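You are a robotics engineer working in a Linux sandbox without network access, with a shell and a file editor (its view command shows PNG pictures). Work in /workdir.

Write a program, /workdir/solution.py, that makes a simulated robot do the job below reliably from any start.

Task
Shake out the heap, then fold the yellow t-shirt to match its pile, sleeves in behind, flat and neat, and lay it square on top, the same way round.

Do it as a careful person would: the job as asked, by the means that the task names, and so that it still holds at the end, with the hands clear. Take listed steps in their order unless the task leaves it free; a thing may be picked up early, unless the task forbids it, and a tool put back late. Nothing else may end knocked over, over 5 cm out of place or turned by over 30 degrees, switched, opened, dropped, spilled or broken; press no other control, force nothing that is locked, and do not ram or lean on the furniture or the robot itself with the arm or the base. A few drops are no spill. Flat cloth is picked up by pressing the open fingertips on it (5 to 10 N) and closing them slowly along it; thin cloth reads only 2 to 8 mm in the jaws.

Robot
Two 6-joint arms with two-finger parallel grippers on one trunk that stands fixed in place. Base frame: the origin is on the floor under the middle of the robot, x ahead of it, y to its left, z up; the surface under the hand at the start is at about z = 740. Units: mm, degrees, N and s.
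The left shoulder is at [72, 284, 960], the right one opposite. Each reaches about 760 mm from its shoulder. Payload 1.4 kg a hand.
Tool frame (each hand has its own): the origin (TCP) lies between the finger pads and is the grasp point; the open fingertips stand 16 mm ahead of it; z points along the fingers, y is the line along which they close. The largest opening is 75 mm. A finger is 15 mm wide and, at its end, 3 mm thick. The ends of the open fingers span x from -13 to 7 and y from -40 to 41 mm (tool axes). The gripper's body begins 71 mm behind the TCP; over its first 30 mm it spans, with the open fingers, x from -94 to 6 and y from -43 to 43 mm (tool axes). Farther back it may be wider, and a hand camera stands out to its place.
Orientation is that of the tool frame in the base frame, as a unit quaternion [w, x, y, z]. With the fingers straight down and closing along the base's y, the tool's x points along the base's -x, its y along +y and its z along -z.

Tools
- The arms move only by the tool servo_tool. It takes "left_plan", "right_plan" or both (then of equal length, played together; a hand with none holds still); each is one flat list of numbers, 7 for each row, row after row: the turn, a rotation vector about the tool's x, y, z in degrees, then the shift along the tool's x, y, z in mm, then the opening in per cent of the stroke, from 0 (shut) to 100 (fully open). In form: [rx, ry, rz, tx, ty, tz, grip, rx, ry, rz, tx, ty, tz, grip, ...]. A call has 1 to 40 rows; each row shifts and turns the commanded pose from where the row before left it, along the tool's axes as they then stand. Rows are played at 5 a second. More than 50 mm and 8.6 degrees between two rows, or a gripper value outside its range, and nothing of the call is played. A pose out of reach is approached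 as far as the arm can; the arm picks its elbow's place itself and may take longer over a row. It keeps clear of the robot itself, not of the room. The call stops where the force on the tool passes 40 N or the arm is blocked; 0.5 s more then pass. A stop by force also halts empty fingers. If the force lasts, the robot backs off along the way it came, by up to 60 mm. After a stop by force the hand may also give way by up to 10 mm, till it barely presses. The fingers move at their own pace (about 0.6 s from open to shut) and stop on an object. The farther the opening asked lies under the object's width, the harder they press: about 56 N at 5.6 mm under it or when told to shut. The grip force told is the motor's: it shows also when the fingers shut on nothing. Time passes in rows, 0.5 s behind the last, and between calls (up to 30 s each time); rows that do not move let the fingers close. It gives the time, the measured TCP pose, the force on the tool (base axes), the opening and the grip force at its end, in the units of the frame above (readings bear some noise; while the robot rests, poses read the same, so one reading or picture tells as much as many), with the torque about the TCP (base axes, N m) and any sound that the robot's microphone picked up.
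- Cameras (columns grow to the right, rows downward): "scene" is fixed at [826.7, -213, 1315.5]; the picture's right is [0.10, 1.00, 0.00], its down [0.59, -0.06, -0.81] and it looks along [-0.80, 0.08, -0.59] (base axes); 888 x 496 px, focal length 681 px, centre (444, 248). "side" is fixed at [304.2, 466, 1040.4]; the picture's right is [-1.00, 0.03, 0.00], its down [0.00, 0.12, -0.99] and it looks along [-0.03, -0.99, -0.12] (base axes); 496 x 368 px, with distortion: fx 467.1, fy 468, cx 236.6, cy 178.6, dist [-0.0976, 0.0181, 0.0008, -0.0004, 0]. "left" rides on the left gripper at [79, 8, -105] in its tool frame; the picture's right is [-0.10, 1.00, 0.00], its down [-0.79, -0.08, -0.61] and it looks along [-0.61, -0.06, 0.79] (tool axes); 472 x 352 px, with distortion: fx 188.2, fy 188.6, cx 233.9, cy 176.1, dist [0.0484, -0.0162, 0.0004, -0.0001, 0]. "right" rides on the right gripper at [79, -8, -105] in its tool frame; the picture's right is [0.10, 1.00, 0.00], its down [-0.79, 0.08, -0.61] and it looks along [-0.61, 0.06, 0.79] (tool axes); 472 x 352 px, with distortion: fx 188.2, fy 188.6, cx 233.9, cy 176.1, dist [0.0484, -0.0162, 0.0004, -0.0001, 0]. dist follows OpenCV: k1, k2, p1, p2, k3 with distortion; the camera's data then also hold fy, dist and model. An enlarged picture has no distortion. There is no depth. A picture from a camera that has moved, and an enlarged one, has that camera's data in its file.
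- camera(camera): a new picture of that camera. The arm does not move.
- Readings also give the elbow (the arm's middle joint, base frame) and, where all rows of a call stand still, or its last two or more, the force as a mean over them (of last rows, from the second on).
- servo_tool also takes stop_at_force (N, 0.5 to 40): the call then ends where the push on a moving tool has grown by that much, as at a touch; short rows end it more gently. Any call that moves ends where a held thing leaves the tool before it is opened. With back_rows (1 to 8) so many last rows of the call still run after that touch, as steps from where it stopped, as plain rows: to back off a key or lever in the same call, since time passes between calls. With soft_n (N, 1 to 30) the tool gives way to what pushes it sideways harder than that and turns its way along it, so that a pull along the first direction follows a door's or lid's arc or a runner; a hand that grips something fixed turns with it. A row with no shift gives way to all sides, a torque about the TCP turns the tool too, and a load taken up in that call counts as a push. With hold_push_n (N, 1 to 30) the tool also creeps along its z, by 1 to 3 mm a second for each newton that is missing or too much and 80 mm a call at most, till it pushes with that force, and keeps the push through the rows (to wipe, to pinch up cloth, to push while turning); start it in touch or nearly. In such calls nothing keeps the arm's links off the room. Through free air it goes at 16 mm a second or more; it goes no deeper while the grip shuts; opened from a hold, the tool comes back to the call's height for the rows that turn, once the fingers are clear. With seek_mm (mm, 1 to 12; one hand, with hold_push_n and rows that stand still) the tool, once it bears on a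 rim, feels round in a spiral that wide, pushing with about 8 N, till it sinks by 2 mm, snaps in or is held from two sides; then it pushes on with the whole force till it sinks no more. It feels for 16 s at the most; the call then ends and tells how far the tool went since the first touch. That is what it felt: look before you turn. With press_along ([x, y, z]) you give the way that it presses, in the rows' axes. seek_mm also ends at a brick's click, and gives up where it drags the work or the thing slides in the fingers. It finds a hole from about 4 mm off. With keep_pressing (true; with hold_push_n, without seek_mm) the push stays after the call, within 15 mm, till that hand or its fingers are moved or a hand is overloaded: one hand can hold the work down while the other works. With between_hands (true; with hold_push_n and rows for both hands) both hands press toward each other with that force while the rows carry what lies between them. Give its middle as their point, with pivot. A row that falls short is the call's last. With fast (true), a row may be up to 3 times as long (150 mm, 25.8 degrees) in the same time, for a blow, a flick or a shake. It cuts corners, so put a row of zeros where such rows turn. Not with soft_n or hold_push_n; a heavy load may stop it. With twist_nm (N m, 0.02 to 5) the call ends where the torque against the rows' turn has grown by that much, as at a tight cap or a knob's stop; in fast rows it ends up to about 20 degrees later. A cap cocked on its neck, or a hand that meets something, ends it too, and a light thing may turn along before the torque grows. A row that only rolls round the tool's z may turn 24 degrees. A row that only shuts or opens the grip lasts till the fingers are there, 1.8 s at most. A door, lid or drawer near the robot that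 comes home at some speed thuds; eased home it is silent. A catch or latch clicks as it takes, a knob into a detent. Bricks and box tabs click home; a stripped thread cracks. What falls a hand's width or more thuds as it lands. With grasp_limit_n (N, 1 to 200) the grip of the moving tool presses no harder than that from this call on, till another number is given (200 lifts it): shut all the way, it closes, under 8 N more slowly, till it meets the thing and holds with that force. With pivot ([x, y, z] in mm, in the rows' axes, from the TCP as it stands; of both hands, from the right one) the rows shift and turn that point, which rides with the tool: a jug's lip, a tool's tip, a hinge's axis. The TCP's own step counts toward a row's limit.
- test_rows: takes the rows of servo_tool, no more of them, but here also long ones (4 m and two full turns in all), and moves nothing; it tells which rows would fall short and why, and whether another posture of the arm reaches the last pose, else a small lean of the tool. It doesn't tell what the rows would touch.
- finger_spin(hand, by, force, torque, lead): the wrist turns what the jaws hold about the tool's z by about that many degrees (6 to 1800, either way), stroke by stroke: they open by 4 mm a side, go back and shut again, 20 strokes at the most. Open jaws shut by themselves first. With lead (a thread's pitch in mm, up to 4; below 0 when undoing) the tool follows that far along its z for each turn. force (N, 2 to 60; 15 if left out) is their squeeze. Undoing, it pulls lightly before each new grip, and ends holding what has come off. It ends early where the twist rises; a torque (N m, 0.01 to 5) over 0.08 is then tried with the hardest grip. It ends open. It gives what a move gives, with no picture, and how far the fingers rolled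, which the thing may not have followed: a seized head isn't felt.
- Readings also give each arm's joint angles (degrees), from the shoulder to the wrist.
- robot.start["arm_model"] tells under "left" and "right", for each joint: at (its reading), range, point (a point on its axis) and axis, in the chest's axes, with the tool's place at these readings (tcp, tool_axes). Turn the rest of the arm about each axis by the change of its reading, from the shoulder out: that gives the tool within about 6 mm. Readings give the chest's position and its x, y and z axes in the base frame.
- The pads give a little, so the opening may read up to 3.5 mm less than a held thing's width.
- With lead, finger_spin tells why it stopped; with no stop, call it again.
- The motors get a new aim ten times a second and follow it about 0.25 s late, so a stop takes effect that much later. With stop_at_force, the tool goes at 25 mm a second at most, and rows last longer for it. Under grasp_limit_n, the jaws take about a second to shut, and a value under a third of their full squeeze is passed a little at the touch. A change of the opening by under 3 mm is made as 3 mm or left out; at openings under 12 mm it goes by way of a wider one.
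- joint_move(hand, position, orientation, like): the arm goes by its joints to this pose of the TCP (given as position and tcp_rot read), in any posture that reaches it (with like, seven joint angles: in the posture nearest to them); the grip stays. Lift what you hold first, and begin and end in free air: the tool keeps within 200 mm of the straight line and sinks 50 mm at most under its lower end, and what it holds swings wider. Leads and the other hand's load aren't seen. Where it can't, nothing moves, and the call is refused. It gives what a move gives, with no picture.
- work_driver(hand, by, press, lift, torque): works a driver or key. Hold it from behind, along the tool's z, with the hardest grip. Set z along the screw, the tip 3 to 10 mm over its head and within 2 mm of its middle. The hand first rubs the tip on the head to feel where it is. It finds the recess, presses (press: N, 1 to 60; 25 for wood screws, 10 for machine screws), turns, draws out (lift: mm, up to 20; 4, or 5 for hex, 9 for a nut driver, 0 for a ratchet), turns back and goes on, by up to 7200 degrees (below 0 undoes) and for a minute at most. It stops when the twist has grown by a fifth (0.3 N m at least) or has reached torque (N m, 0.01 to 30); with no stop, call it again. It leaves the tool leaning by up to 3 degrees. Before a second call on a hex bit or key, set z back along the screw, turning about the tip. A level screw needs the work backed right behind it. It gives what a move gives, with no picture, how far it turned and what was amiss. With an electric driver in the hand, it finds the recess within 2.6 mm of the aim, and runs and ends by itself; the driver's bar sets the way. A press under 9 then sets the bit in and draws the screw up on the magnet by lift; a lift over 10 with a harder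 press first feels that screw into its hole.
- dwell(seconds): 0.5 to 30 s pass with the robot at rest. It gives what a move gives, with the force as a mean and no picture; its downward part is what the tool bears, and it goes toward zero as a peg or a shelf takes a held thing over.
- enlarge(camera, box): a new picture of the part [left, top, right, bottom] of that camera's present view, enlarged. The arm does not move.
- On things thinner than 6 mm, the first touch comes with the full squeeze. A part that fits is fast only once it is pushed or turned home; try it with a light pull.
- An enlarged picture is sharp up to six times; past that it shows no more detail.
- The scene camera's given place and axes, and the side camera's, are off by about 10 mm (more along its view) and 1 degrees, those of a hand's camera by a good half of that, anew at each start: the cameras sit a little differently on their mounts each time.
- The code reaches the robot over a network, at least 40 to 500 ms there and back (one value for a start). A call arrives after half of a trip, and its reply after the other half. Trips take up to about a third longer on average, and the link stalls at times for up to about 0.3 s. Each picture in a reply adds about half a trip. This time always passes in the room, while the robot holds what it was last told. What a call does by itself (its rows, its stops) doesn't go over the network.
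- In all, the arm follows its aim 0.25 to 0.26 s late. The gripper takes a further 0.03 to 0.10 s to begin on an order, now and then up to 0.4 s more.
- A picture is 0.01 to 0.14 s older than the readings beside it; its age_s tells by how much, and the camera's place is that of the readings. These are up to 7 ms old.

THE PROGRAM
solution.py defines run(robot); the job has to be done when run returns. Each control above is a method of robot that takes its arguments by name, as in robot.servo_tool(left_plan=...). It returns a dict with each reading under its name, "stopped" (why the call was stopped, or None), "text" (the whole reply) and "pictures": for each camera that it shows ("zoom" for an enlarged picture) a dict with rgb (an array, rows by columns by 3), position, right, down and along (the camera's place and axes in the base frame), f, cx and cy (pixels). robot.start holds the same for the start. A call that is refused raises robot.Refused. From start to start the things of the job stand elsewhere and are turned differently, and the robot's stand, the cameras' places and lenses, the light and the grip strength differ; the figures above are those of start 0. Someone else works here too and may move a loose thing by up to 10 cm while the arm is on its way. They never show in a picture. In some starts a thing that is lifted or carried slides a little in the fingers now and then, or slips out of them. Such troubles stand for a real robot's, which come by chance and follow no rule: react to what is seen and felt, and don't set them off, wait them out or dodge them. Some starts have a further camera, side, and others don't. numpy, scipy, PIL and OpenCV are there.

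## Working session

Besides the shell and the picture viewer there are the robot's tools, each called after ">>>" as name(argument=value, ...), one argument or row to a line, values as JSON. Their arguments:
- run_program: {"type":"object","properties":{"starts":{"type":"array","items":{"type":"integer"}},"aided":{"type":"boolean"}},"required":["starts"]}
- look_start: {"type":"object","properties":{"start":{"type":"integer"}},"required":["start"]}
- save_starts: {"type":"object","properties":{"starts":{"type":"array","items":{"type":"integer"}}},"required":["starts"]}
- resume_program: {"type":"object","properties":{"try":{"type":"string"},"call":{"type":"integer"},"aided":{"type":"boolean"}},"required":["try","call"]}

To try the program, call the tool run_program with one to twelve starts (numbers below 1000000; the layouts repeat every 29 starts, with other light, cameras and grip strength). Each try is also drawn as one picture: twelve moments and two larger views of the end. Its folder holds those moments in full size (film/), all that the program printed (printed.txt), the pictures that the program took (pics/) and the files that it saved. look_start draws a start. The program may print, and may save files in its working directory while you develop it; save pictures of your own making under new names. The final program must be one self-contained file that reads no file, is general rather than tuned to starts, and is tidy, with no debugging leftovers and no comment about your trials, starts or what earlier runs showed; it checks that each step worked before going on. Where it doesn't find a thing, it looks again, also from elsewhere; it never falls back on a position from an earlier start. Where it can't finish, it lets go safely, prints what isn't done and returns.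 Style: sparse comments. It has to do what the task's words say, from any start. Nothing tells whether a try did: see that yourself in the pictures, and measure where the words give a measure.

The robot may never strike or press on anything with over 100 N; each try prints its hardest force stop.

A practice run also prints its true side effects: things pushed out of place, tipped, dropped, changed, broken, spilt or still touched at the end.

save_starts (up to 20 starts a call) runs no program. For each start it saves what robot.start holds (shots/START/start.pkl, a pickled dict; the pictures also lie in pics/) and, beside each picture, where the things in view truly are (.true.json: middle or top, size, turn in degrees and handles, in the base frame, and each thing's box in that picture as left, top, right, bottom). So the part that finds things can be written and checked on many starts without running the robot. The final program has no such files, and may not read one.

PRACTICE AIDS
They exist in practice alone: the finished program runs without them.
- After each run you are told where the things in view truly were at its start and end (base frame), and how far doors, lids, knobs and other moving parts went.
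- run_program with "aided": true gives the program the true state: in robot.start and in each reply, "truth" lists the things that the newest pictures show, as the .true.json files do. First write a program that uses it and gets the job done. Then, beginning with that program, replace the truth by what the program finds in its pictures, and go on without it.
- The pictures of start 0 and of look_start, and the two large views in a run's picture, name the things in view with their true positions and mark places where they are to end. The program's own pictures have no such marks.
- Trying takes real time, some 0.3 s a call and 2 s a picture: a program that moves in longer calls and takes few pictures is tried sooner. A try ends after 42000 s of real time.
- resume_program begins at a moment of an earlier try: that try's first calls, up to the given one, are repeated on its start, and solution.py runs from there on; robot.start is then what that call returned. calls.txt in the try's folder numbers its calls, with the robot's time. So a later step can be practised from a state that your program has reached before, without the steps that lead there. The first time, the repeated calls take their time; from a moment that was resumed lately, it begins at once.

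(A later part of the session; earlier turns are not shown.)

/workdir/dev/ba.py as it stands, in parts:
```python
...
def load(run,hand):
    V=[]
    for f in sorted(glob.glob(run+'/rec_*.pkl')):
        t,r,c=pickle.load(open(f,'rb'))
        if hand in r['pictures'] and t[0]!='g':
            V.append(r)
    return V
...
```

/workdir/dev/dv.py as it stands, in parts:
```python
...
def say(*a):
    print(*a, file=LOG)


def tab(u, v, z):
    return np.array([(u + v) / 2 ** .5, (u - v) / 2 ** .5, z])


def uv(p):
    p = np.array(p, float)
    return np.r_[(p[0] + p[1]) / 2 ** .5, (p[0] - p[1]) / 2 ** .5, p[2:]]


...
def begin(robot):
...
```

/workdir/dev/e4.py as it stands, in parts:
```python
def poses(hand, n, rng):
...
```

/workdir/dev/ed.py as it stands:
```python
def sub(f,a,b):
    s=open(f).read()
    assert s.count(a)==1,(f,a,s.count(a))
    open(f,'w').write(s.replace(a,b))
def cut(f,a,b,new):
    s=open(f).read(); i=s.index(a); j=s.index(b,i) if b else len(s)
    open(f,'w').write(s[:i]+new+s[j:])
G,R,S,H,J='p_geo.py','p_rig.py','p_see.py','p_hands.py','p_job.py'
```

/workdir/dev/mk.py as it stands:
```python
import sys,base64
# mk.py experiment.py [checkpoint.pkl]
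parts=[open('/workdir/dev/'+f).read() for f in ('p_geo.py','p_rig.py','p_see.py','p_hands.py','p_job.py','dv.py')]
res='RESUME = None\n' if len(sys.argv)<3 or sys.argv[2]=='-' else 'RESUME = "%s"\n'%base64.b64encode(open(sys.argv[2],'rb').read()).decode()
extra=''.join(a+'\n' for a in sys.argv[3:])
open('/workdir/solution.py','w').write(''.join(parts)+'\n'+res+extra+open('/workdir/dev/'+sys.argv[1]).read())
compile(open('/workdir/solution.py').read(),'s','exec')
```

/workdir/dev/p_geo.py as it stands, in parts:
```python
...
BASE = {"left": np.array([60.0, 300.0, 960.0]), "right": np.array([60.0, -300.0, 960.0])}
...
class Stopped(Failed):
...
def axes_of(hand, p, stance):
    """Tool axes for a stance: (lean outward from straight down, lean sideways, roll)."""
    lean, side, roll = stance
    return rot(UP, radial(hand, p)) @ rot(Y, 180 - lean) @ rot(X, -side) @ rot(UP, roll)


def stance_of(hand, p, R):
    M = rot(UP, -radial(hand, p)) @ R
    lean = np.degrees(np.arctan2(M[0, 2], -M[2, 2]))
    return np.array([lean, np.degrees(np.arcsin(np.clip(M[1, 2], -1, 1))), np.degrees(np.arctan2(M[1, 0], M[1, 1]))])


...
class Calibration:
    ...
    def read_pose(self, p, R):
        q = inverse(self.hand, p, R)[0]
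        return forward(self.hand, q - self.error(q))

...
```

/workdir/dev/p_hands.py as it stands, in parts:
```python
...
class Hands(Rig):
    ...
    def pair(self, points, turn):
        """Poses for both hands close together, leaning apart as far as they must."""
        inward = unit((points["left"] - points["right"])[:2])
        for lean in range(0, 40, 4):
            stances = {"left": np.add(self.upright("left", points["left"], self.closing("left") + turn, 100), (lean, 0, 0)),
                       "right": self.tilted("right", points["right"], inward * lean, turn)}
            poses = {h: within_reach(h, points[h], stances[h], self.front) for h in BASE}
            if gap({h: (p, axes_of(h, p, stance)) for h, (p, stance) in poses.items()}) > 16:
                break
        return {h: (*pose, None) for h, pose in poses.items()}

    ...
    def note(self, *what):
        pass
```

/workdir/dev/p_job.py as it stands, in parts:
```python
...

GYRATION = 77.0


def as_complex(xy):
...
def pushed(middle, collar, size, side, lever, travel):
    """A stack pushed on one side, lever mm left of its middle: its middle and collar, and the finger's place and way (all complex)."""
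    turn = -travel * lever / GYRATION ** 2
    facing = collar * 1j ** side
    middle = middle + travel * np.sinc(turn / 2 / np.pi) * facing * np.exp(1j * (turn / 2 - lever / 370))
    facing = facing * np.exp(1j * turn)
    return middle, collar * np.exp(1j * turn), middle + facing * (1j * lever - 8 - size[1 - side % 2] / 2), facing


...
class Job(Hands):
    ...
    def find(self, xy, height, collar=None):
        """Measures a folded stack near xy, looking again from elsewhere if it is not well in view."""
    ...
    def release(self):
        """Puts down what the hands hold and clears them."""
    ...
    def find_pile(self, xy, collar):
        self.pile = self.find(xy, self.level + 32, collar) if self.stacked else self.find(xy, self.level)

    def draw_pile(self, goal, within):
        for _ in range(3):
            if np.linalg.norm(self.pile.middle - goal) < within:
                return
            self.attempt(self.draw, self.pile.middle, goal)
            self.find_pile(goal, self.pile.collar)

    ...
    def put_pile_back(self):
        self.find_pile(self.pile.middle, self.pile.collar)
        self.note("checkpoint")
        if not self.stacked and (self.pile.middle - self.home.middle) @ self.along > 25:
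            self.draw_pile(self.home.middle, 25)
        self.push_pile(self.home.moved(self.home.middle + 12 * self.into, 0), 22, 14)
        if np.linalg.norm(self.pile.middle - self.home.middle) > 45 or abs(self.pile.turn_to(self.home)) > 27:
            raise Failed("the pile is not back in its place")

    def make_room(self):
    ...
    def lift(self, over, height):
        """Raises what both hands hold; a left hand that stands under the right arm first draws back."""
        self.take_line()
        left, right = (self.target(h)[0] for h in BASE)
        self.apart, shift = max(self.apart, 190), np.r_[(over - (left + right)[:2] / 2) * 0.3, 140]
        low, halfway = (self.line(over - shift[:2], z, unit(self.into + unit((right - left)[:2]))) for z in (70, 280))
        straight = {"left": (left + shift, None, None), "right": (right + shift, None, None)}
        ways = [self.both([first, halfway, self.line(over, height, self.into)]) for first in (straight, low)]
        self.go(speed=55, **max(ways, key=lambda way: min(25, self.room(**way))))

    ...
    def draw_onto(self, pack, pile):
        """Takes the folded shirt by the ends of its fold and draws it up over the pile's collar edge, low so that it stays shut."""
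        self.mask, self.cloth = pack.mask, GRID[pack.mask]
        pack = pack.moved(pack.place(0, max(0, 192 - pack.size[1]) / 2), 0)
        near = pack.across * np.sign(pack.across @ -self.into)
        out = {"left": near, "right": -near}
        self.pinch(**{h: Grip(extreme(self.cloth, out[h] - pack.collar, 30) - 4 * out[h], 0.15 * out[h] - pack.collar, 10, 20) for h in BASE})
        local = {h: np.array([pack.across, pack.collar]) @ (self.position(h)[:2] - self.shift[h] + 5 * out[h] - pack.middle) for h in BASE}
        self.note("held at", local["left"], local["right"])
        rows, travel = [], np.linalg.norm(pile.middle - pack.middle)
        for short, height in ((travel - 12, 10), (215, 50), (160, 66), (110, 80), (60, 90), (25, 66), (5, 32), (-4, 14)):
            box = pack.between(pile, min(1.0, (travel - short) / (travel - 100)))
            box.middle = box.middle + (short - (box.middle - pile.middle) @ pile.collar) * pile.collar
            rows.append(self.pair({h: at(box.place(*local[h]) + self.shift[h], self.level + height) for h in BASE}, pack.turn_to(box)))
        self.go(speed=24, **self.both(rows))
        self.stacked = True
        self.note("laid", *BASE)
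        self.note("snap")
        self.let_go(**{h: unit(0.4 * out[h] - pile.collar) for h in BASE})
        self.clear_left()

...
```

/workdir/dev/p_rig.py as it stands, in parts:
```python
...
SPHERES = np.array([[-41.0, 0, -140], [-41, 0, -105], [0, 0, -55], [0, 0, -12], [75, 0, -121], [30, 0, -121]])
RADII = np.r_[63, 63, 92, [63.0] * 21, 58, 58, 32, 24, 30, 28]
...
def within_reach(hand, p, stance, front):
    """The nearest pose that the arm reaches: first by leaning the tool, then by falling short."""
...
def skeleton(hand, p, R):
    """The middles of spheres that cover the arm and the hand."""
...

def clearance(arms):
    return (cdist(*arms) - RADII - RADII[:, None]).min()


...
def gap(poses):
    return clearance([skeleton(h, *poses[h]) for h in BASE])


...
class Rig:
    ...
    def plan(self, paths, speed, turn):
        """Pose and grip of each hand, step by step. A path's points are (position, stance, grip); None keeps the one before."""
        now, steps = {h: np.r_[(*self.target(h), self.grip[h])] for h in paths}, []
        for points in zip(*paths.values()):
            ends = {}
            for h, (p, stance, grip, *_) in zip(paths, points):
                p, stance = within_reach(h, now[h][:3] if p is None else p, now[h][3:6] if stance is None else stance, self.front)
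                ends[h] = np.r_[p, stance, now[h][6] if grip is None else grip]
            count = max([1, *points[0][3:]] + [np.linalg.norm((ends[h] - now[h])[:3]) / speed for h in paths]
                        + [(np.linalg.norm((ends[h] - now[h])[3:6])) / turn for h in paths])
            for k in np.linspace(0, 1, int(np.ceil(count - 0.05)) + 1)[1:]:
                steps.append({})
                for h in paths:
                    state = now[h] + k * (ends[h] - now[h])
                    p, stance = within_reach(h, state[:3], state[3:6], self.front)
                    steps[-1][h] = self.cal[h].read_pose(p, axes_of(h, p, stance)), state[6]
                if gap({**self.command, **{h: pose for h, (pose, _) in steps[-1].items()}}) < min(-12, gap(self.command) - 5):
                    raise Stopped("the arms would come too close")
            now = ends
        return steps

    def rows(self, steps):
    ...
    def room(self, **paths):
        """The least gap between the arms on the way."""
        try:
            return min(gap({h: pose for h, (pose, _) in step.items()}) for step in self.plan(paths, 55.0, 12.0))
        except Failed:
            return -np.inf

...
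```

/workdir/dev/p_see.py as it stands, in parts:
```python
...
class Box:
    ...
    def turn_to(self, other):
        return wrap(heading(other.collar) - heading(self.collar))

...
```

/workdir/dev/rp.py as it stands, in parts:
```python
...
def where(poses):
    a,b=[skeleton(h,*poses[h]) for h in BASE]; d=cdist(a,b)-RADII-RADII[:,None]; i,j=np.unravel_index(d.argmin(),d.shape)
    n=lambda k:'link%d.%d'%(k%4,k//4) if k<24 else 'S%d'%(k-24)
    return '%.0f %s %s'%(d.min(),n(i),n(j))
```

View /workdir/runs/067_start38/film.png

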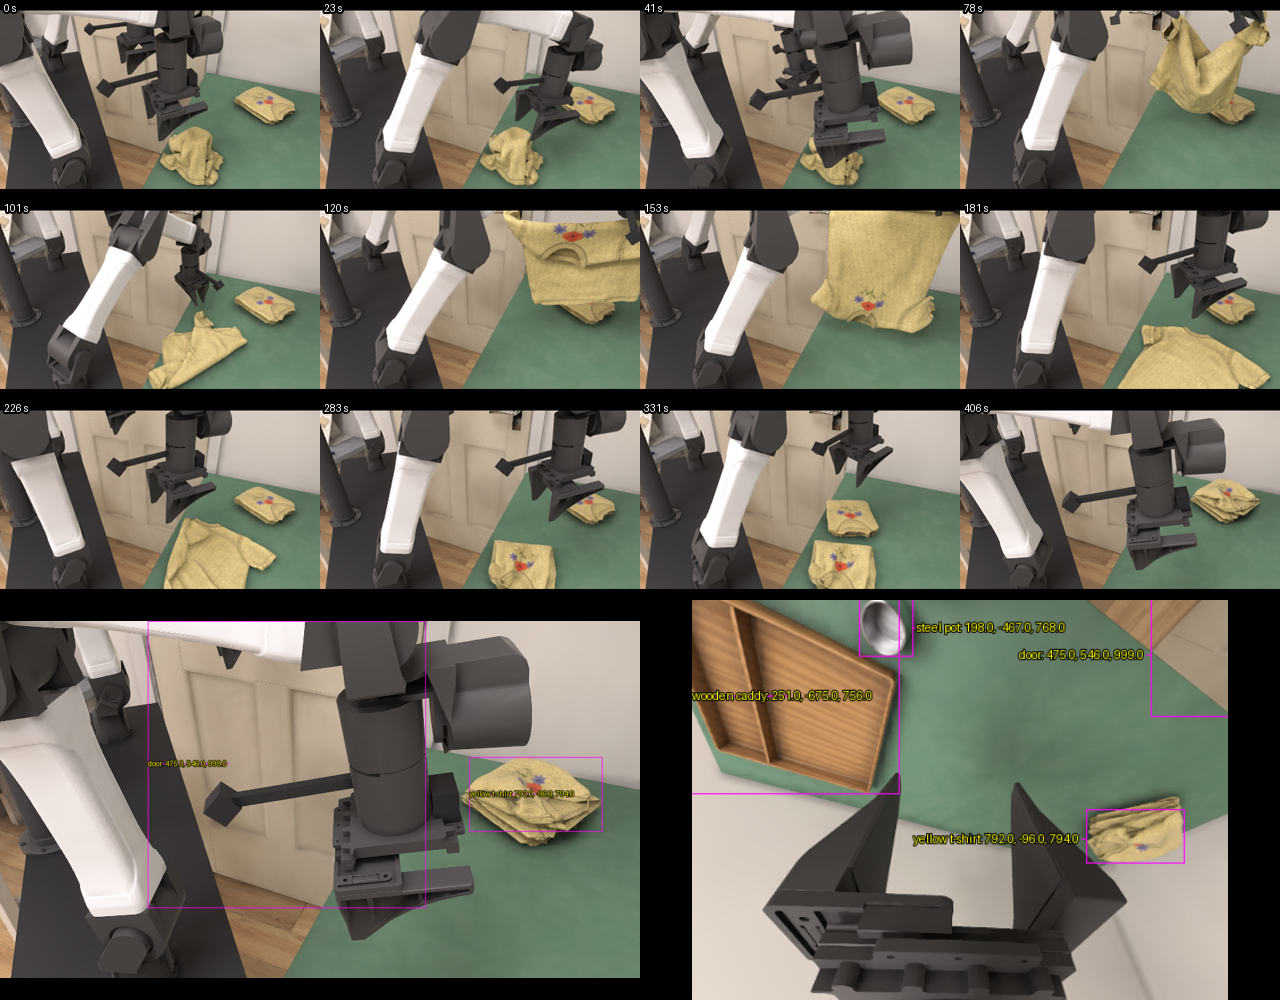

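```bash
cd /workdir/dev; cat > judge.py <<'E'
import sys,glob,pickle,numpy as np
np.set_printoptions(precision=0,suppress=True,linewidth=200)
for g in sys.argv[1:]:
  for r in sorted(glob.glob('/workdir/runs/'+g),key=lambda d:int(d.split('start')[1])):
    fs=sorted(glob.glob(r+'/v*.pkl'))
    if not fs: continue
    d=pickle.load(open(fs[-1],'rb')); t,p=d['truth']['yellow t-shirt'],d['pile']
    if t['centre'][2]<785: print(r[14:],'not stacked'); continue
    a=np.radians(p['yaw']+90); k=np.array([np.cos(a),np.sin(a)]); M=np.array([[-k[1],k[0]],k])
    loc=lambda q:(np.array(q)[...,:2]-p['centre'][:2])@M.T
    C=loc(t['corners']); C=C[np.argsort(np.arctan2(C[:,1],C[:,0]))]
    lo,hi=C.min(0),C.max(0)
    print(r[14:].ljust(12),'size',hi-lo-[180,199],'edges out',np.r_[-lo[0]-90,hi[0]-90,-lo[1]-99.5,hi[1]-99.5],'corners in',(np.abs(C)-[90,99.5]).ravel(),'mid',loc(t['centre']),'neck',loc(t['neck']),t['neck'][2]-781,'top',t['top_z']-781,t['lies_open'])
E
python3 judge.py '067_*' '066_*'
```

```text
067_start29  size [ 2. -8.] edges out [ 6. -4. -4. -4.] corners in [ -1.  -4.  -4. -10.  -4.  -4.   6. -40.] mid [  1. -10.] neck [-5. 76.] 7.0 top 38.0 0.3
067_start31  size [-13. -11.] edges out [-5. -8. -6. -5.] corners in [ -5.  -6.  -8.  -7. -22.  -5. -29. -12.] mid [ -1. -14.] neck [ 1. 80.] 19.0 top 44.0 0.27
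067_start32  size [-1. -2.] edges out [-2.  1. -7.  5.] corners in [ -2. -19.   1.  -7.  -2.  -9. -34.   5.] mid [ 2. -9.] neck [-9. 82.] 7.0 top 37.0 0.3
067_start35  size [ 20. -29.] edges out [  1.  18.  -8. -21.] corners in [  1.  -8.  -0. -15.  18. -32. -10. -21.] mid [  7. -13.] neck [29. 75.] 18.0 top 34.0 0.3
067_start37  size [ -6. -10.] edges out [-21.  15. -10.  -0.] corners in [-21. -10.  15. -12.  11.  -5. -47.  -0.] mid [ 22. -10.] neck [23. 78.] 6.0 top 37.0 0.29
067_start38  size [9. 0.] edges out [-7. 16. -7.  7.] corners in [ -7. -27.   4.  -7.  16. -12. -58.   7.] mid [12. -7.] neck [ 4. 94.] 11.0 top 48.0 0.3
067_start39  size [ -4. -17.] edges out [-11.   7.  -4. -13.] corners in [-11. -17.  -0.  -4.   7. -13. -35. -23.] mid [ 12. -14.] neck [26. 82.] 4.0 top 36.0 0.28
067_start42  size [-11.  -4.] edges out [-8. -3. -8.  4.] corners in [ -8.  -9.  -7.  -8.  -3.   4. -17.  -1.] mid [ -0. -13.] neck [-9. 65.] 11.0 top 36.0 0.3
067_start44  size [  4. -14.] edges out [ 18. -14.  -5. -10.] corners in [ -7.  -5. -14. -20. -41. -10.  18. -45.] mid [-13. -12.] neck [-28.  86.] 4.0 top 41.0 0.26
067_start45  size [  6. -18.] edges out [-10.  16.  -6. -13.] corners in [-12.  -6.   5.  -8.  16. -13. -10. -45.] mid [11. -9.] neck [-2. 86.] 8.0 top 36.0 0.29
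067_start48  size [ 12. -26.] edges out [ -9.  21. -11. -15.] corners in [ -9. -28. -27. -11.  21. -15. -14. -16.] mid [4. 2.] neck [ 4. 90.] 8.0 top 36.0 0.27
067_start50  size [-9.  4.] edges out [-2. -7. -6.  9.] corners in [-24.  -6.  -7. -27. -13.   9.  -2. -37.] mid [ 4. -1.] neck [-16.  80.] 8.0 top 38.0 0.27
066_start1   size [-19.   5.] edges out [-11.  -8. -15.  19.] corners in [-11. -15.  -8. -27. -45.  19. -11.   3.] mid [-7. -0.] neck [-5. 97.] 6.0 top 39.0 0.27
066_start2 not stacked
066_start4   size [-5. -8.] edges out [ -2.  -4. -12.   4.] corners in [ -2. -12.  -4. -23. -20.   4. -15.  -3.] mid [-5. -4.] neck [-21.  99.] 4.0 top 37.0 0.3
066_start5   size [-4. -8.] edges out [ -2.  -2. -11.   3.] corners in [ -2. -11.  -2. -18. -16.   3. -22.  -6.] mid [ 6. -6.] neck [27. 81.] 8.0 top 44.0 0.28
066_start11  size [ 11. -10.] edges out [ 8.  3. -8. -2.] corners in [  8.  -8.   3.  -8. -26.  -2. -12. -13.] mid [ -2. -13.] neck [ 3. 79.] 6.0 top 35.0 0.31
066_start12  size [-7. -7.] edges out [-1. -6. -3. -4.] corners in [ -1.  -3.  -6. -14. -11.  -4.  -6. -28.] mid [ -3. -14.] neck [-31.  71.] 15.0 top 37.0 0.3
066_start13 not stacked
066_start16 not stacked
066_start17  size [  6. -19.] edges out [ -3.   9.   2. -21.] corners in [ -3.  -8.  -8.   2.   9. -21.  -4. -36.] mid [  3. -14.] neck [10. 88.] 8.0 top 37.0 0.29
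066_start20 not stacked
066_start21 not stacked
066_start28  size [-3. -0.] edges out [-10.   7. -12.  11.] corners in [-10. -12.   7. -31.  -0.  11. -11. -46.] mid [ 9. -0.] neck [-3. 87.] 12.0 top 40.0 0.29
```

```bash
cd /workdir/runs; grep -A21 "CLOSE" 067_start35/log.txt | cut -c1-150; grep -B6 -A12 "CLOSE" 067_start31/log.txt | cut -c1-150; cat ../dev/rp.py ../dev/t_arm.py
```

```text
CLOSE ['attempt', 'fold_in_half', 'turn_over_with_both', 'go'] gap now -0.3632862390063849
   now left [247. 441. 757.] [40.  4. -5.]
   now right [270. 543. 755.] [  2.   3. -99.]
     left [233. 442. 802.] None
     left [326. 433. 802.] None
     left [248. 439. 851.] [44.  5. -3.]
     left [165. 445. 860.] [49.  6. -2.]
     left [ 86. 451. 843.] [53.  7. -1.]
     left [ 38. 455. 810.] [55.  8. -0.]
     left [ 20. 456. 781.] [56.  8. -0.]
     left [ 16. 457. 760.] [56.  8.  0.]
     right [254. 547. 802.] None
     right [347. 538. 802.] None
     right [267. 546. 854.] [   6.    9. -100.]
     right [182. 555. 864.] [  10.   15. -102.]
     right [101. 563. 845.] [  13.   20. -103.]
     right [ 52. 568. 812.] [  15.   23. -104.]
     right [ 33. 570. 782.] [  16.   24. -104.]
     right [ 30. 570. 760.] [  16.   24. -104.]
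    FAILED the arms would come too close
== shirt #223 t=302 real 1902 top 771.0 open 0.52
    aim left [ 6. -4.] 0.97 [0. 6. 3.]
pressed  #189 t=241.4 l uv [278. 433. 746.] err [ 2.  9. 21.] F [-0. -7. 10.] open 33.9 st [44. -7.  0.]
closed   #190 t=242.9 l uv [279. 435. 745.] err [22. 13. 24.] F [ 2. -6. 11.] open 0.0 st [44. -7.  0.]
pinched  #191 t=243.7 l uv [264. 431. 752.] err [ 2. -4. -8.] F [-1. -1. -1.] open 0.0 st [44. -7.  0.]
    aim left [14. -8.] 0.91 [-0.  1. -8.]
pressed  #194 t=247.2 l uv [269. 445. 747.] err [-0. 15. 26.] F [-1. -1.  3.] open 26.0 st [44. -3.  3.]
closed   #195 t=248.8 l uv [262. 447. 747.] err [ 4. 19. 29.] F [ 0. -1.  3.] open 2.0 st [44. -3.  3.]
CLOSE ['fold_in_half', 'pinch', 'close_on', 'go'] gap now -2.2343845519117593
   now left [259. 427. 719.] [44. -3.  3.]
   now right [282. 548. 757.] [ 14. -11.  15.]
     left [259. 442. 757.] None
    FAILED the arms would come too close
== shirt #206 t=265 real 1556 top 774.0 open 0.47
    aim left [-2.  8.] 0.98 [4. 4. 1.]
    aim right [12.  6.] 0.96 [ -3.   3. -12.]
pressed  #210 t=270.8 l uv [286. 435. 748.] err [ 4. 10. 22.] F [ 1. -8.  9.] open 40.7 st [ 50. -17.   3.]
pressed  #210 t=270.8 r uv [301. 548. 747.] err [ 6.  1. 24.] F [ 0. -1.  9.] open 37.8 st [ 16. -12.  15.]
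closed   #211 t=272.2 l uv [285. 435. 746.] err [26. 16. 24.] F [ 4. -4.  7.] open 0.0 st [ 50. -17.   3.]
closed   #211 t=272.2 r uv [295. 565. 746.] err [16.  5. 26.] F [-1. -1.  4.] open 4.2 st [ 16. -12.  15.]
pinched  #212 t=273.0 l uv [271. 425. 748.] err [  6.  -8. -13.] F [1. 1. 0.] open 0.0 st [ 50. -17.   3.]
from ld import *
import zlib,re
class Stub:
    Refused=KeyError
def job(f):
    c=pickle.loads(zlib.decompress(open('/workdir/runs/'+f+'.pkl','rb').read()))
    r=Stub(); r.start=c['last']; g=Job(r)
    for k,v in c['rig'].items():
        if isinstance(v,tuple) and isinstance(v[0],str):
            o=object.__new__(globals()[v[0][1:]]); o.__dict__.update(v[1]); v=o
        setattr(g,k,v)
    for h in g.cal: g.cal[h].__dict__.update(c['cal'][h])
    return g
def where(poses):
    a,b=[skeleton(h,*poses[h]) for h in BASE]; d=cdist(a,b)-RADII-RADII[:,None]; i,j=np.unravel_index(d.argmin(),d.shape)
    n=lambda k:'link%d.%d'%(k%4,k//4) if k<24 else 'S%d'%(k-24)
    return '%.0f %s %s'%(d.min(),n(i),n(j))
from rp import *
def go(g,speed=60.,turn=12.,guard=None,**paths):
    steps=g.rows(g.plan(paths,speed,turn))[0]
    if speed in (75,55): print("  go",' | '.join(where({**g.command,**{h:p for h,(p,_) in s.items()}}) for s in (steps[-4:] if speed==75 else steps[:6])),len(steps))
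    for h,(p,gr) in steps[-1].items(): g.command[h],g.grip[h]=p,gr
Job.go=go
def aim(g,h,p,z): g.shift[h]=np.zeros(2); print(' ',h,uv(p),g.target(h)[1], uv(skeleton(h,*g.command[h])[2])); return p
Job.aim=aim; Job.press=lambda g,points,e:{h:0 for h in points}; Job.opening=lambda g,h:3; Job.position=lambda g,h:g.target(h)[0]
def possible(g,**paths):
    try: return min(gap({h:p for h,(p,_) in s.items()}) for s in g.plan(paths,55,12))>0
    except Failed: return False
Job.possible=possible
class Z:
    random=staticmethod(lambda:0)
Job.chance=Z
def stop(*a): raise Failed('ok')
Job.stretch=stop
for f in sys.argv[1:]:
    g=job(f); print(f)
    try: g.lay_again(fit_shirt(g.mask,heading(g.along)))
    except Failed as e: print(' ',e)
```

```bash
cd /workdir/runs; awk '/ half /{f=1} f' 067_start45/log.txt | grep -vE "^     (left|right)|pressed|closed|aim|stretch" | cut -c1-170 | head -120
```

```text
    half 383.97 [431. 580.] [442. 576.] [100.  -8.] (34, 452) (22, 555)
CLOSE ['attempt', 'fold_in_half', 'turn_over_with_both', 'go'] gap now 1.2386074722334115
   now left [233. 429. 759.] [33. -4. -9.]
   now right [249. 534. 757.] [ 4. 16. 89.]
    FAILED the arms would come too close
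== shirt #375 t=483 real 3088 top 780.0 open 0.45
pinched  #381 t=491.7 l uv [237. 425. 757.] err [-0. -0. -2.] F [-0. -1. -0.] open 2.2 st [40. -3. -9.]
pinched  #381 t=491.7 r uv [252. 536. 757.] err [-2.  2.  2.] F [-1. -2. -0.] open 2.2 st [ 2. -0. 89.]
    half 379.75 [430. 581.] [444. 580.] [100.  -7.] (39, 448) (25, 556)
CLOSE ['attempt', 'fold_in_half', 'turn_over_with_both', 'go'] gap now 0.027884184369895593
   now left [237. 426. 760.] [40. -3. -9.]
   now right [254. 534. 755.] [ 2. -0. 89.]
    FAILED the arms would come too close
== shirt #392 t=503 real 3137 top 779.0 open 0.46
pinched  #398 t=511.7 l uv [236. 422. 757.] err [-1. -0. -3.] F [ 1. -0.  0.] open 2.2 st [ 41.  -2. -10.]
pinched  #398 t=511.7 r uv [262. 536. 759.] err [-0.  1.  4.] F [-3. -2.  1.] open 0.0 st [ 2. -0. 89.]
pinched  #403 t=517.2 r uv [247. 527. 755.] err [-1.  0.  0.] F [ 0. -0. -1.] open 2.9 st [ 1. -0. 89.]
    half 381.15 [431. 582.] [443. 579.] [ 98. -10.] (44, 449) (34, 551)
CLOSE ['attempt', 'fold_in_half', 'turn_over_with_both', 'go'] gap now -4.338277133927278
   now left [237. 422. 760.] [ 41.  -2. -10.]
   now right [248. 527. 755.] [ 1. -0. 89.]
    FAILED the arms would come too close
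== shirt #414 t=529 real 3229 top 779.0 open 0.46
== shirt #420 t=533 real 3232 top 779.0 open 0.46
    fit 11.28 12.9 11.89 0.47 False [-104.  590.] [ 99. -12.] 14.27
pinched  #426 t=541.1 l uv [230. 452. 763.] err [3. 3. 8.] F [ 0. -4.  1.] open 2.2 st [ 30.  12. -24.]
pinched  #426 t=541.1 r uv [-78. 558. 749.] err [-5. -4. -6.] F [-1.  1. -2.] open 2.2 st [ -4.   7. -33.]
hung     #431 t=547.8 l uv [ 235.  361. 1171.] err [ 3. 10.  1.] F [-0.  1. -2.] open 2.2 st [ 52.   0. -30.]
hung     #431 t=547.8 r uv [ 240.  747. 1162.] err [  8. -10.  -8.] F [ 0. -4. -1.] open 2.2 st [ 66.  -0. -83.]
    lane [-68. 530.] 387.0 388.46
laid     #435 t=555.2 l uv [-54. 349. 752.] err [ 5. 12.  7.] F [ 1. -1.  0.] open 2.2 st [ 30. -25. -30.]
laid     #435 t=555.2 r uv [-75. 721. 745.] err [ 3. -4. -1.] F [1. 1. 2.] open 2.2 st [  -0.   -0. -107.]
== shirt #444 t=567 real 3368 top 777.0 open 0.52
    fit 12.36 23.68 7.22 0.53 False [282. 557.] [-99. -12.] 17.12
   !! call 445 left hand out of reach, approached as far as the arm can: row 15 (row 15: the arm would meet the other arm; short by 10.0 mm and 1.0 degrees)
   !! call 446 right hand out of reach, approached as far as the arm can: row 1 (row 1: the arm would meet the other arm; short by 16.0 mm and 0.0 degrees)
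pinched  #452 t=578.9 l uv [-66. 426. 759.] err [-4. -2.  1.] F [ 0. -0.  1.] open 1.8 st [ 46. -20.  19.]
pinched  #452 t=578.9 r uv [146. 534. 746.] err [-3. -6. -9.] F [ 0. -1.  1.] open 2.2 st [-7. -2. 75.]
CLOSE ['shake_and_lay', 'lift', '<lambda>', 'room'] gap now 28.545165859127508
   now left [-62. 428. 758.] [ 46. -20.  19.]
   now right [148. 540. 755.] [-7. -2. 75.]
CLOSE ['shake_and_lay', 'lift', '<lambda>', 'room'] gap now 28.545165859127508
   now left [-62. 428. 758.] [ 46. -20.  19.]
   now right [148. 540. 755.] [-7. -2. 75.]
CLOSE ['lay_again', 'shake_and_lay', 'lift', 'go'] gap now 28.545165859127508
   now left [-62. 428. 758.] [ 46. -20.  19.]
   now right [148. 540. 755.] [-7. -2. 75.]
    FAILED the arms would come too close
CLOSE ['release', '<lambda>', 'rise', 'go'] gap now 28.468704732435555
   now left [-62. 428. 757.] [ 46. -20.  19.]
   now right [148. 540. 755.] [-7. -2. 75.]
== shirt #462 t=594 real 3454 top 777.0 open 0.52
    fit 12.12 23.9 7.21 0.53 False [283. 557.] [-99. -11.] 16.64
pinched  #468 t=602.9 l uv [-57. 433. 761.] err [-4.  1.  3.] F [ 1. -2.  1.] open 3.6 st [ 45. -23.  22.]
pinched  #468 t=602.9 r uv [141. 529. 746.] err [ -3.  -8. -10.] F [ 0.  0. -1.] open 2.2 st [-5. -7. 61.]
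CLOSE ['shake_and_lay', 'lift', '<lambda>', 'room'] gap now 31.716451328622497
   now left [-52. 432. 758.] [ 45. -23.  22.]
   now right [144. 537. 756.] [-5. -7. 61.]
   !! call 469 right hand out of reach, approached as far as the arm can: row 4 (row 4: the arm would meet the other arm; short by 5.0 mm and 1.0 degrees)
   !! call 469 the left forearm leant on something, up to 7 N
hung     #479 t=615.3 l uv [ 231.  373. 1157.] err [  0.   9. -13.] F [-0. -0. -2.] open 3.6 st [55.  0. 20.]
hung     #479 t=615.3 r uv [ 233.  736. 1170.] err [ 1. -8. -1.] F [1. 1. 0.] open 2.2 st [ 60.  -0. 108.]
    lane [-73. 542.] 399.83 364.9
laid     #483 t=622.5 l uv [-55. 365. 748.] err [2. 5. 2.] F [ 1. -2.  1.] open 3.6 st [ 31. -25.  20.]
laid     #483 t=622.5 r uv [-87. 724. 750.] err [ 1. -0.  4.] F [-1. -1.  1.] open 2.2 st [-0. -0. 92.]
== shirt #492 t=632 real 3632 top 763.0 open 0.64
    fit 9.53 41.22 4.68 0.64 False [-208.  530.] [100.  -5.] 11.94
pinched  #498 t=640.6 l uv [158. 411. 751.] err [ 4. -0. -5.] F [ 1. -3.  0.] open 3.2 st [ 26.  11. -21.]
pinched  #498 t=640.6 r uv [169. 638. 764.] err [2. 0. 8.] F [-2. -2.  0.] open 2.2 st [  6. -11.  58.]
hung     #501 t=645.0 l uv [ 230.  431. 1158.] err [ -1.  11. -12.] F [1. 2. 1.] open 3.2 st [ 63.   0. -13.]
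hung     #501 t=645.0 r uv [ 233.  680. 1171.] err [ 1. -8.  1.] F [-2. -4. -4.] open 2.2 st [58. -0. 63.]
    lane [-78. 572.] 415.0 250.97
laid     #505 t=652.9 l uv [-42. 462. 760.] err [ 6. 11. 14.] F [ 1. -2.  1.] open 1.8 st [ 55. -25. -23.]
laid     #505 t=652.9 r uv [-103.  692.  747.] err [ 5. -2.  1.] F [ 0. -0.  1.] open 1.8 st [-0. -0. 42.]
== shirt #514 t=662 real 3738 top 775.0 open 0.87
    fit 4.26 169.02 4.74 0.92 False [266. 599.] [-99. -14.] 6.57
    side -1.0 1579 236 31.67 [204. 180. 145. 142.] [266. 599.] [-99. -14.]
    drag [ 0. 50.] 0
slid     #518 t=668.9 r uv [ 75. 704. 744.] err [ 3. -4. 17.] F [-2. -3.  4.] open 74.9 st [ 7. -4. 33.]
== shirt #526 t=676 real 3769 top 768.0 open 0.88
    side -1.0 2007 190 1.97 [218. 191. 145. 139.] [268. 641.] [-99. -13.]
    drag [ 0. 20.] 0
slid     #530 t=682.3 r uv [ 80. 714. 744.] err [ 4. -1. 18.] F [-1. -3.  5.] open 74.9 st [10. -7. 33.]
== shirt #538 t=689 real 3804 top 768.0 open 0.88
    side -1.0 2028 187 -10.75 [219. 192. 144. 138.] [268. 654.] [-99. -10.]
    edge [-51. 504.] [-117.  333.] 81.0
pinched  #544 t=696.7 r uv [-54. 507. 751.] err [-4. -3. -4.] F [-0.  1. -1.] open 4.3 st [  8.  -2. -72.]
    held at 113.45 335.64
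folded   #545 t=698.5 r uv [-42. 576. 755.] err [0. 3. 2.] F [ 0. -0. -0.] open 4.3 st [-31.  17. -55.]
== shirt #553 t=706 real 3862 top 770.0 open 0.82
    side -1.0 1579 0 -12.16 [208. 180. 108.  74.] [268. 645.] [-99. -11.]
    edge [194. 442.] [-194.   96.] 82.0
pinched  #558 t=712.4 r uv [180. 449. 745.] err [ -7.  -3. -10.] F [-0. -0. -1.] open 2.5 st [  1.  -8. -10.]
    held at 187.35 107.35
folded   #559 t=715.2 r uv [164. 659. 755.] err [-1. -1.  2.] F [0. 0. 1.] open 2.5 st [  6.  27. -64.]
== shirt #567 t=723 real 3922 top 769.0 open 0.69
    side -1.0 0 0 -9584.37 [82. 85. 88. 75.] [270. 643.] [-99. -10.]
    drag [  15. -114.] 5.96
slid     #571 t=729.6 r uv [111. 475. 742.] err [ 9. 17. 11.] F [1. 2. 6.] open 74.9 st [-0. -0. 51.]
== shirt #579 t=736 real 3967 top 769.0 open 0.7
    side 1.0 1095 525 -214.89 [182. 153. 146. 145.] [286. 506.] [-100.    4.]
    edge [-77. 650.] [131. 368.] 81.0
pinched  #584 t=742.8 r uv [-78. 638. 749.] err [-3.  1. -6.] F [ 1.  1. -1.] open 2.2 st [ -7.   3. -66.]
    held at 118.29 367.84
folded   #585 t=744.6 r uv [-62. 564. 755.] err [0. 1. 2.] F [-1.  0.  2.] open 1.8 st [ 34. -11. -89.]
== shirt #593 t=752 real 4010 top 770.0 open 0.64
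    side 1.0 1039 0 -228.62 [180. 151. 131. 103.] [286. 506.] [-100.    4.]
    edge [217. 677.] [168.  75.] 75.11
pinched  #598 t=758.8 r uv [226. 670. 762.] err [-1.  1.  3.] F [-1. -2.  0.] open 0.0 st [ 23.  26. -47.]
pinched  #603 t=764.1 r uv [215. 665. 762.] err [-1.  1.  4.] F [-2. -3.  0.] open 4.0 st [ 21.  24. -47.]
    held at 150.37 79.02
folded   #604 t=766.5 r uv [221. 517. 761.] err [4. 3. 8.] F [-1.  0.  0.] open 4.0 st [ 26. -31. -40.]
== shirt #612 t=774 real 4080 top 787.0 open 0.49
    side 1.0 0 0 -9584.37 [78. 85. 88. 86.] [286. 506.] [-100.    4.]
    box [ 91. 514.] theta 354 [169. 380.] fill 0.95
pinched  #618 t=781.8 l uv [243. 428. 753.] err [-1.  4. -8.] F [-1.  1.  0.] open 2.2 st [52. -6. -5.]
pinched  #618 t=781.8 r uv [269. 567. 760.] err [ 0. -0.  3.] F [-3. -2.  1.] open 0.0 st [ 15. -12.  19.]
pinched  #623 t=787.1 r uv [259. 564. 758.] err [-2. -1.  1.] F [-1. -0. -0.] open 3.2 st [14. -8. 19.]
    half 378.54 [439. 600.] [447. 596.] [ 93. -10.] (35, 459) (32, 586)
halved   #624 t=791.7 l uv [ 16. 450. 765.] err [3. 3. 6.] F [ 2. -2.  2.] open 2.2 st [56.  8.  0.]
```

```bash
cd /workdir/dev; cat > t_w.py <<'E'
from rp import *
def P(h,p,s): p=tab(*p); return p,axes_of(h,p,s)
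for l,r in [(((247,441,757),(40,4,-5)),((270,543,755),(2,3,-99))),(((233,442,802),(40,4,-5)),((254,547,802),(2,3,-99))),(((326,433,802),(40,4,-5)),((347,538,802),(2,3,-99))),
 (((248,439,851),(44,5,-3)),((267,546,854),(6,9,-100))),(((165,445,860),(49,6,-2)),((182,555,864),(10,15,-102))),(((86,451,843),(53,7,-1)),((101,563,845),(13,20,-103))),(((16,457,760),(56,8,0)),((30,570,760),(16,24,-104))),
 (((259,442,757),(44,-3,3)),((282,548,757),(14,-11,15))),(((237,422,760),(41,-2,-10)),((248,527,755),(1,0,89))),(((330,415,802),(41,-2,-10)),((340,520,802),(1,0,89))),
 (((-52,432,758),(45,-23,22)),((144,537,756),(-5,-7,61))),(((-52,432,818),(45,-23,22)),((144,537,816),(-5,-7,61))),(((3,432,898),(45,-23,22)),((199,537,896),(-5,-7,61)))]:
    ps={}
    for h,(p,s) in zip(BASE,(l,r)):
        q,s=within_reach(h,tab(*p),s,None); ps[h]=q,axes_of(h,q,s)
    print(l[0],r[0],where(ps),[stance_of(h,*ps[h]) for h in BASE])
E
python3 t_w.py; grep -h -E "meet the other|leant" ../runs/0[56]*/log.txt | cut -c1-200 | head -30; grep -l -E "meet the other|leant" ../runs/0[56]*/log.txt
```

```text
(247, 441, 757) (270, 543, 755) -6 S1 S1 [array([40.,  4., -5.]), array([  2.,   3., -99.])]
(233, 442, 802) (254, 547, 802) -4 S1 S1 [array([40.,  4., -5.]), array([  2.,   3., -99.])]
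(326, 433, 802) (347, 538, 802) -20 S1 S1 [array([40.,  4., -5.]), array([ 14.,   3., -99.])]
(248, 439, 851) (267, 546, 854) 7 S1 S1 [array([44.,  5., -3.]), array([   6.,    9., -100.])]
(165, 445, 860) (182, 555, 864) 21 S1 S1 [array([49.,  6., -2.]), array([  10.,   15., -102.])]
(86, 451, 843) (101, 563, 845) 30 S1 S1 [array([53.,  7., -1.]), array([  13.,   20., -103.])]
(16, 457, 760) (30, 570, 760) 33 S1 S1 [array([56.,  8.,  0.]), array([  16.,   24., -104.])]
(259, 442, 757) (282, 548, 757) -15 S1 S4 [array([44., -3.,  3.]), array([ 14., -11.,  15.])]
(237, 422, 760) (248, 527, 755) -1 S1 S4 [array([ 41.,  -2., -10.]), array([ 1., -0., 89.])]
(330, 415, 802) (340, 520, 802) -21 S1 S4 [array([ 41.,  -2., -10.]), array([13.,  0., 89.])]
(-52, 432, 758) (144, 537, 756) 31 link3.0 link1.3 [array([ 45., -23.,  22.]), array([-5., -7., 61.])]
(-52, 432, 818) (144, 537, 816) 6 link3.0 link2.0 [array([ 46.5, -23. ,  22. ]), array([-5., -7., 61.])]
(3, 432, 898) (199, 537, 896) -40 link3.4 link2.0 [array([ 45., -23.,  22.]), array([ 1., -7., 61.])]
   !! call 138 left hand out of reach, approached as far as the arm can: row 3 (row 3: the arm would meet the other arm; short by 17.0 mm and 0.0 degrees)
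   !! call 138 the right forearm leant on something, up to 7 N
   !! call 234 right hand out of reach, approached as far as the arm can: row 7 (row 7: the arm would meet the other arm; short by 10.0 mm and 6.0 degrees)
   !! call 236 right hand out of reach, approached as far as the arm can: row 1 (row 1: the arm would meet the other arm; short by 35.0 mm and 16.0 degrees)
   !! call 228 right hand out of reach, approached as far as the arm can: row 7 (row 7: the arm would meet the other arm; short by 20.0 mm and 12.0 degrees)
   !! call 230 right hand out of reach, approached as far as the arm can: row 1 (row 1: the arm would meet the other arm; short by 21.0 mm and 12.0 degrees)
right hand would fall short: row 14, 15, 16, 17, 18, 19, 20, 21, 22, 23 (row 14: the arm would meet the other arm; short by 12.0 mm and 1.0 degrees; no clear posture reaches the last pose from here; i
right hand would fall short: row 19, 20, 21, 22, 23 (row 19: the arm would meet the other arm; short by 12.0 mm and 1.0 degrees; another posture of the arm reaches the last pose)
right hand would fall short: row 12, 13, 14, 15, 16, 17, 18, 19, 20, 21, 22, 23, 24 (row 12: the arm would meet the other arm; short by 4.0 mm and 1.0 degrees; no clear posture reaches the last pose f
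left hand would fall short: row 3, 4, 5 (row 3: the arm would meet the other arm; short by 46.0 mm and 1.0 degrees; another posture of the arm reaches the last pose)
right hand would fall short: row 4, 5 (row 4: the arm would meet the other arm; short by 23.0 mm and 5.0 degrees; no clear posture reaches the last pose from here; it does with the tool turned by [29.
right hand would fall short: row 24 (row 24: the arm would meet the other arm; short by 11.0 mm and 1.0 degrees; no clear posture reaches the last pose from here; it does with the tool turned by [12.0
right hand would fall short: row 20, 21, 22, 23, 24 (row 20: the arm would meet the other arm; short by 10.0 mm and 1.0 degrees; no clear posture reaches the last pose from here; it does with the tool
right hand would fall short: row 26 (row 26: the arm would meet the other arm; short by 5.0 mm and 1.0 degrees; another posture of the arm reaches the last pose)
right hand would fall short: row 20, 21, 22, 23, 24 (row 20: the arm would meet the other arm; short by 10.0 mm and 1.0 degrees; another posture of the arm reaches the last pose)
right hand would fall short: row 20, 21, 22, 23 (row 20: the arm would meet the other arm; short by 5.0 mm and 1.0 degrees; another posture of the arm reaches the last pose)
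right hand would fall short: row 16, 17, 18, 19, 20, 21, 22, 23, 24 (row 16: the arm would meet the other arm; short by 4.0 mm and 0.0 degrees; another posture of the arm reaches the last pose)
   !! call 96 the left forearm leant on something, up to 6 N
   !! call 148 left hand out of reach, approached as far as the arm can: row 12 (row 12: the arm would meet the other arm; short by 23.0 mm and 1.0 degrees)
   !! call 148 the left forearm leant on something, up to 14 N
   !! call 125 left hand out of reach, approached as far as the arm can: row 15 (row 15: the arm would meet the other arm; short by 3.0 mm and 0.0 degrees)
   !! call 403 left hand out of reach, approached as far as the arm can: row 13 (row 13: the arm would meet the other arm; short by 12.0 mm and 2.0 degrees)
   !! call 261 left hand out of reach, approached as far as the arm can: row 3 (row 3: the arm would meet the other arm; short by 38.0 mm and 1.0 degrees)
   !! call 261 right hand out of reach, approached as far as the arm can: row 3 (row 3: the arm would meet the other arm; short by 13.0 mm and 0.0 degrees)
   !! call 399 left hand out of reach, approached as far as the arm can: row 3 (row 3: the arm would meet the other arm; short by 12.0 mm and 1.0 degrees)
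   !! call 140 the right forearm leant on something, up to 9 N
   !! call 146 left hand out of reach, approached as far as the arm can: row 3 (row 3: the arm would meet the other arm; short by 42.0 mm and 1.0 degrees)
   !! call 149 left hand out of reach, approached as far as the arm can: row 1 (row 1: the arm would meet the other arm; short by 38.0 mm and 1.0 degrees)
   !! call 207 the right forearm leant on something, up to 13 N
   !! call 211 the left forearm leant on something, up to 5 N
../runs/055_start0/log.txt
../runs/058_start1/log.txt
../runs/058_start8/log.txt
../runs/060_start0/log.txt
../runs/064_start14/log.txt
../runs/064_start16/log.txt
../runs/064_start19/log.txt
../runs/064_start4/log.txt
../runs/066_start13/log.txt
../runs/066_start16/log.txt
../runs/066_start21/log.txt
../runs/067_start45/log.txt
```

```bash
cd /workdir/dev; python3 - <<'E'
from ed import *
sub(R,"""                steps.append({})
                for h in paths:
                    state = now[h] + k * (ends[h] - now[h])
                    p, stance = within_reach(h, state[:3], state[3:6], self.front)
                    steps[-1][h] = self.cal[h].read_pose(p, axes_of(h, p, stance)), state[6]
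                if gap({**self.command, **{h: pose for h, (pose, _) in steps[-1].items()}}) < min(-12, gap(self.command) - 5):
                    raise Stopped("the arms would come too close")
            now = ends
        return steps
""","""                steps.append(self.step({h: now[h] + k * (ends[h] - now[h]) for h in paths}))
            now = ends
        return steps

    def step(self, states):
        \"\"\"Poses and grips for one step; the left hand leans farther where it has to duck under the right arm.\"\"\"
        options = []
        for duck in (0, 5, 10, 17, 25, 35):
            options.append({})
            for h, state in states.items():
                p, stance = within_reach(h, state[:3], state[3:6] + duck * X * (h == "left"), self.front)
                options[-1][h] = self.cal[h].read_pose(p, axes_of(h, p, stance)), state[6]
            if self.gap_at(options[-1]) > 16:
                return options[-1]
        best = max(options, key=self.gap_at)
        if self.gap_at(best) < min(-4, gap(self.command) - 5):
            raise Stopped("the arms would come too close")
        return best

    def gap_at(self, step):
        return gap({**self.command, **{h: pose for h, (pose, _) in step.items()}})
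""")
sub(R,"return min(gap({h: pose for h, (pose, _) in step.items()}) for step in self.plan(paths, 55.0, 12.0))","return min(map(self.gap_at, self.plan(paths, 55.0, 12.0)))")
sub(R,"""def clearance(arms):
    return (cdist(*arms) - RADII - RADII[:, None]).min()
""","""def clearance(arms, overlap=0):
    \"\"\"The gap between two skeletons; the hands are slimmer than their spheres, which may overlap.\"\"\"
    gaps = cdist(*arms) - RADII - RADII[:, None]
    gaps[-len(SPHERES):, -len(SPHERES):] += overlap
    return gaps.min()
""")
sub(R,"return clearance([skeleton(h, *poses[h]) for h in BASE])","return clearance([skeleton(h, *poses[h]) for h in BASE], 18)")
sub(H,"if gap({h: (p, axes_of(h, p, stance)) for h, (p, stance) in poses.items()}) > 16:","if clearance([skeleton(h, p, axes_of(h, p, stance)) for h, (p, stance) in poses.items()]) > 16:")
sub(J,"min(25, self.room(**way))","min(22, self.room(**way))")
sub(J,"return middle, collar * np.exp(1j * turn), middle + facing * (1j * lever - 8 - size[1 - side % 2] / 2), facing","return middle, collar * np.exp(1j * turn), middle + facing * (1j * (lever + BALANCE[side]) - 8 - size[1 - side % 2] / 2), facing")
sub(J,"GYRATION = 77.0\n","GYRATION = 77.0\nBALANCE = np.array([-10, 8, 0, -8])\n")
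sub(J,"lever mm left of its middle:","lever mm left of where it balances:")
E
ls ../runs/067_start45/c*.pkl | tr '\n' ' ' | sed 's/..\/runs\/067_start45\///g'; python3 t_arm.py 067_start45/c444 067_start45/c462
```

```text
c053.pkl c081.pkl c103.pkl c131.pkl c156.pkl c179.pkl c205.pkl c227.pkl c254.pkl c277.pkl c289.pkl c304.pkl c318.pkl c330.pkl c344.pkl c358.pkl c375.pkl c392.pkl c414.pkl c420.pkl c444.pkl c462.pkl c492.pkl c514.pkl c526.pkl c538.pkl c553.pkl c567.pkl c579.pkl c593.pkl c612.pkl c633.pkl c704.pkl c722.pkl 067_start45/c444
  go 48 S1 link2.0 | 18 link3.5 link2.0 | 30 link3.4 link1.3 | 27 link3.4 link2.0 16
  left [-47.4 428.4 745.6] [ 54.5 -20.2  19.4] [ 162.8   69.7 1077.5]
  right [163.7 547.2 743. ] [-7.8 -2.1 75.2] [   0.   425.7 1104.4]
  go 45 link3.3 link2.0 | 29 S0 link2.0 | 34 S1 link2.0 | 34 S1 link2.0 | 32 S1 link2.0 | 31 S1 link2.0 12
  ok
067_start45/c462
  go 51 S0 link2.0 | 21 link3.3 link2.0 | 19 link3.1 link2.0 | 34 link3.3 link2.0 15
  left [-41.5 428.4 745.6] [ 54.9 -23.   22.5] [ 167.8   71.1 1078.4]
  right [163.5 536.7 743.5] [-5.1 -7.3 61.4] [   3.6  409.3 1116.9]
  go 48 link3.2 link2.0 | 18 link3.3 link2.0 | 32 S1 link2.0 | 33 S1 link2.0 | 31 S1 link2.0 | 31 S1 link2.0 12
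  ok
```

```bash
cd /workdir/dev; python3 - <<'E'
from ed import *
sub(J,"""        if not self.stacked and (self.pile.middle - self.home.middle) @ self.along > 25:
            self.draw_pile(self.home.middle, 25)
""","")
sub(J,"""self.into, 0), 22, 14)
""","""self.into, 0), 22, 14)
        self.note("checkpoint")
        self.draw_pile(self.home.middle, 45)
""")
sub(J,"self.pile = self.find(xy, self.level + 32, collar) if self.stacked else self.find(xy, self.level)","self.pile = self.find(xy, self.level, collar if self.stacked else None)")
sub(J,"        self.stacked = True\n","        self.stacked, self.level = True, self.level + 32\n")
E
cat > e69.py <<'E'


def run(robot):
    g, _ = begin(robot)
    g.level += 32
    g.put_pile_back()
    g.release()
    say("END", g.robot.t, "home", uv(g.home.middle), "pile", uv(g.pile.middle), g.home.turn_to(g.pile), g.home.size, g.pile.size)
E
ls ../runs/067_start50/c3*; grep -E "on pile|drawn" ../runs/067_start50/log.txt; awk '/held at \[/{f=1} f' ../runs/067_start50/log.txt | cut -c1-140 | head -8; python3 mk.py e69.py $(ls ../runs/067_start50/c3* | tail -1)
```

```text
../runs/067_start50/c338.pkl
../runs/067_start50/c356.pkl
on pile  #306 t=406.9 r uv [410. 664. 775.] err [19. 15. 53.] F [-1. -0.  3.] open 0.0 st [58. -0. 90.]
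drawn    #308 t=411.0 r uv [329. 507. 772.] err [22. 30. 51.] F [1. 3. 4.] open 0.0 st [58. -0. 90.]
on pile  #331 t=454.3 r uv [454. 596. 777.] err [22. 12. 54.] F [-1.  0.  5.] open 0.0 st [58. -0. 90.]
drawn    #333 t=458.2 r uv [290. 505. 772.] err [27. 19. 49.] F [2. 0. 4.] open 0.0 st [58. -0. 90.]
    held at [-57. -70.] [ 41. -54.]
laid     #349 t=480.5 l uv [358. 442. 807.] err [-5.  4. 11.] F [0. 1. 0.] open 6.2 st [ 46.   0. -21.]
laid     #349 t=480.5 r uv [374. 547. 801.] err [-4.  4.  4.] F [-4. -3.  0.] open 5.3 st [29. 13. 52.]
== find #356 t=488 real 2779 top 819.0 open 0.27 (318, 516, 158) (327, 520, 159)
    box [307. 521.] theta 162 [167. 187.] fill 0.96
    push [  1 -54  90] [374. 577.] 114.6
behind   #358 t=492.3 r uv [219. 432. 747.] err [-1.  1. -0.] F [-1. -0.  1.] open 0.0 st [ 32. -18. -90.]
pushed   #359 t=499.8 r uv [271. 589. 745.] err [-2.  1. -1.] F [-0.  0.  0.] open 0.0 st [ 43.   5. -90.]
```

>>> resume_program(
  try="067_start50",
  call=356,
  aided=true,
)

```text
start 50: the program ran to its end; ended at 543 s after 32 calls; force stops 0; side effects: none; picture: runs/068_start50/film.png
truly, at the start (base frame, mm): yellow t-shirt middle [365.0, -349.0, 773.0], its own corners (two of the hem, then the upper outer ends) [[290.0, -295.0, 750.0], [330.0, -369.0, 741.0], [375.0, -452.0, 745.0], [397.0, -259.0, 741.0]], the middle of its top edge [453.0, -380.0, 745.0], 21% lying open; steel pot middle [163.0, -573.0, 768.0], turned 135.0 degrees
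truly, at the end (base frame, mm): yellow t-shirt middle [744.0, -209.0, 795.0], its own corners (two of the hem, then the upper outer ends) [[807.0, -238.0, 789.0], [762.0, -262.0, 786.0], [792.0, -191.0, 807.0], [729.0, -221.0, 786.0]], the middle of its top edge [783.0, -283.0, 789.0], 27% lying open; door middle [440.0, 440.0, 999.0], turned to 0.0 degrees (shut 0.0, open 100.0); steel pot middle [163.0, -573.0, 768.0], turned 135.0 degrees; door lever middle [644.0, 236.0, 1021.0], turned to -0.0 degrees (shut 0.0, open 40.0)
truly, parts that move: door turns from 0 (shut) to 100 (open) degrees: 0 at the start, 0 to 0 on the way, 0 at the end; door lever turns from 0 (shut) to 40 (open) degrees: -0 at the start, -0 to -0 on the way, -0 at the end
```

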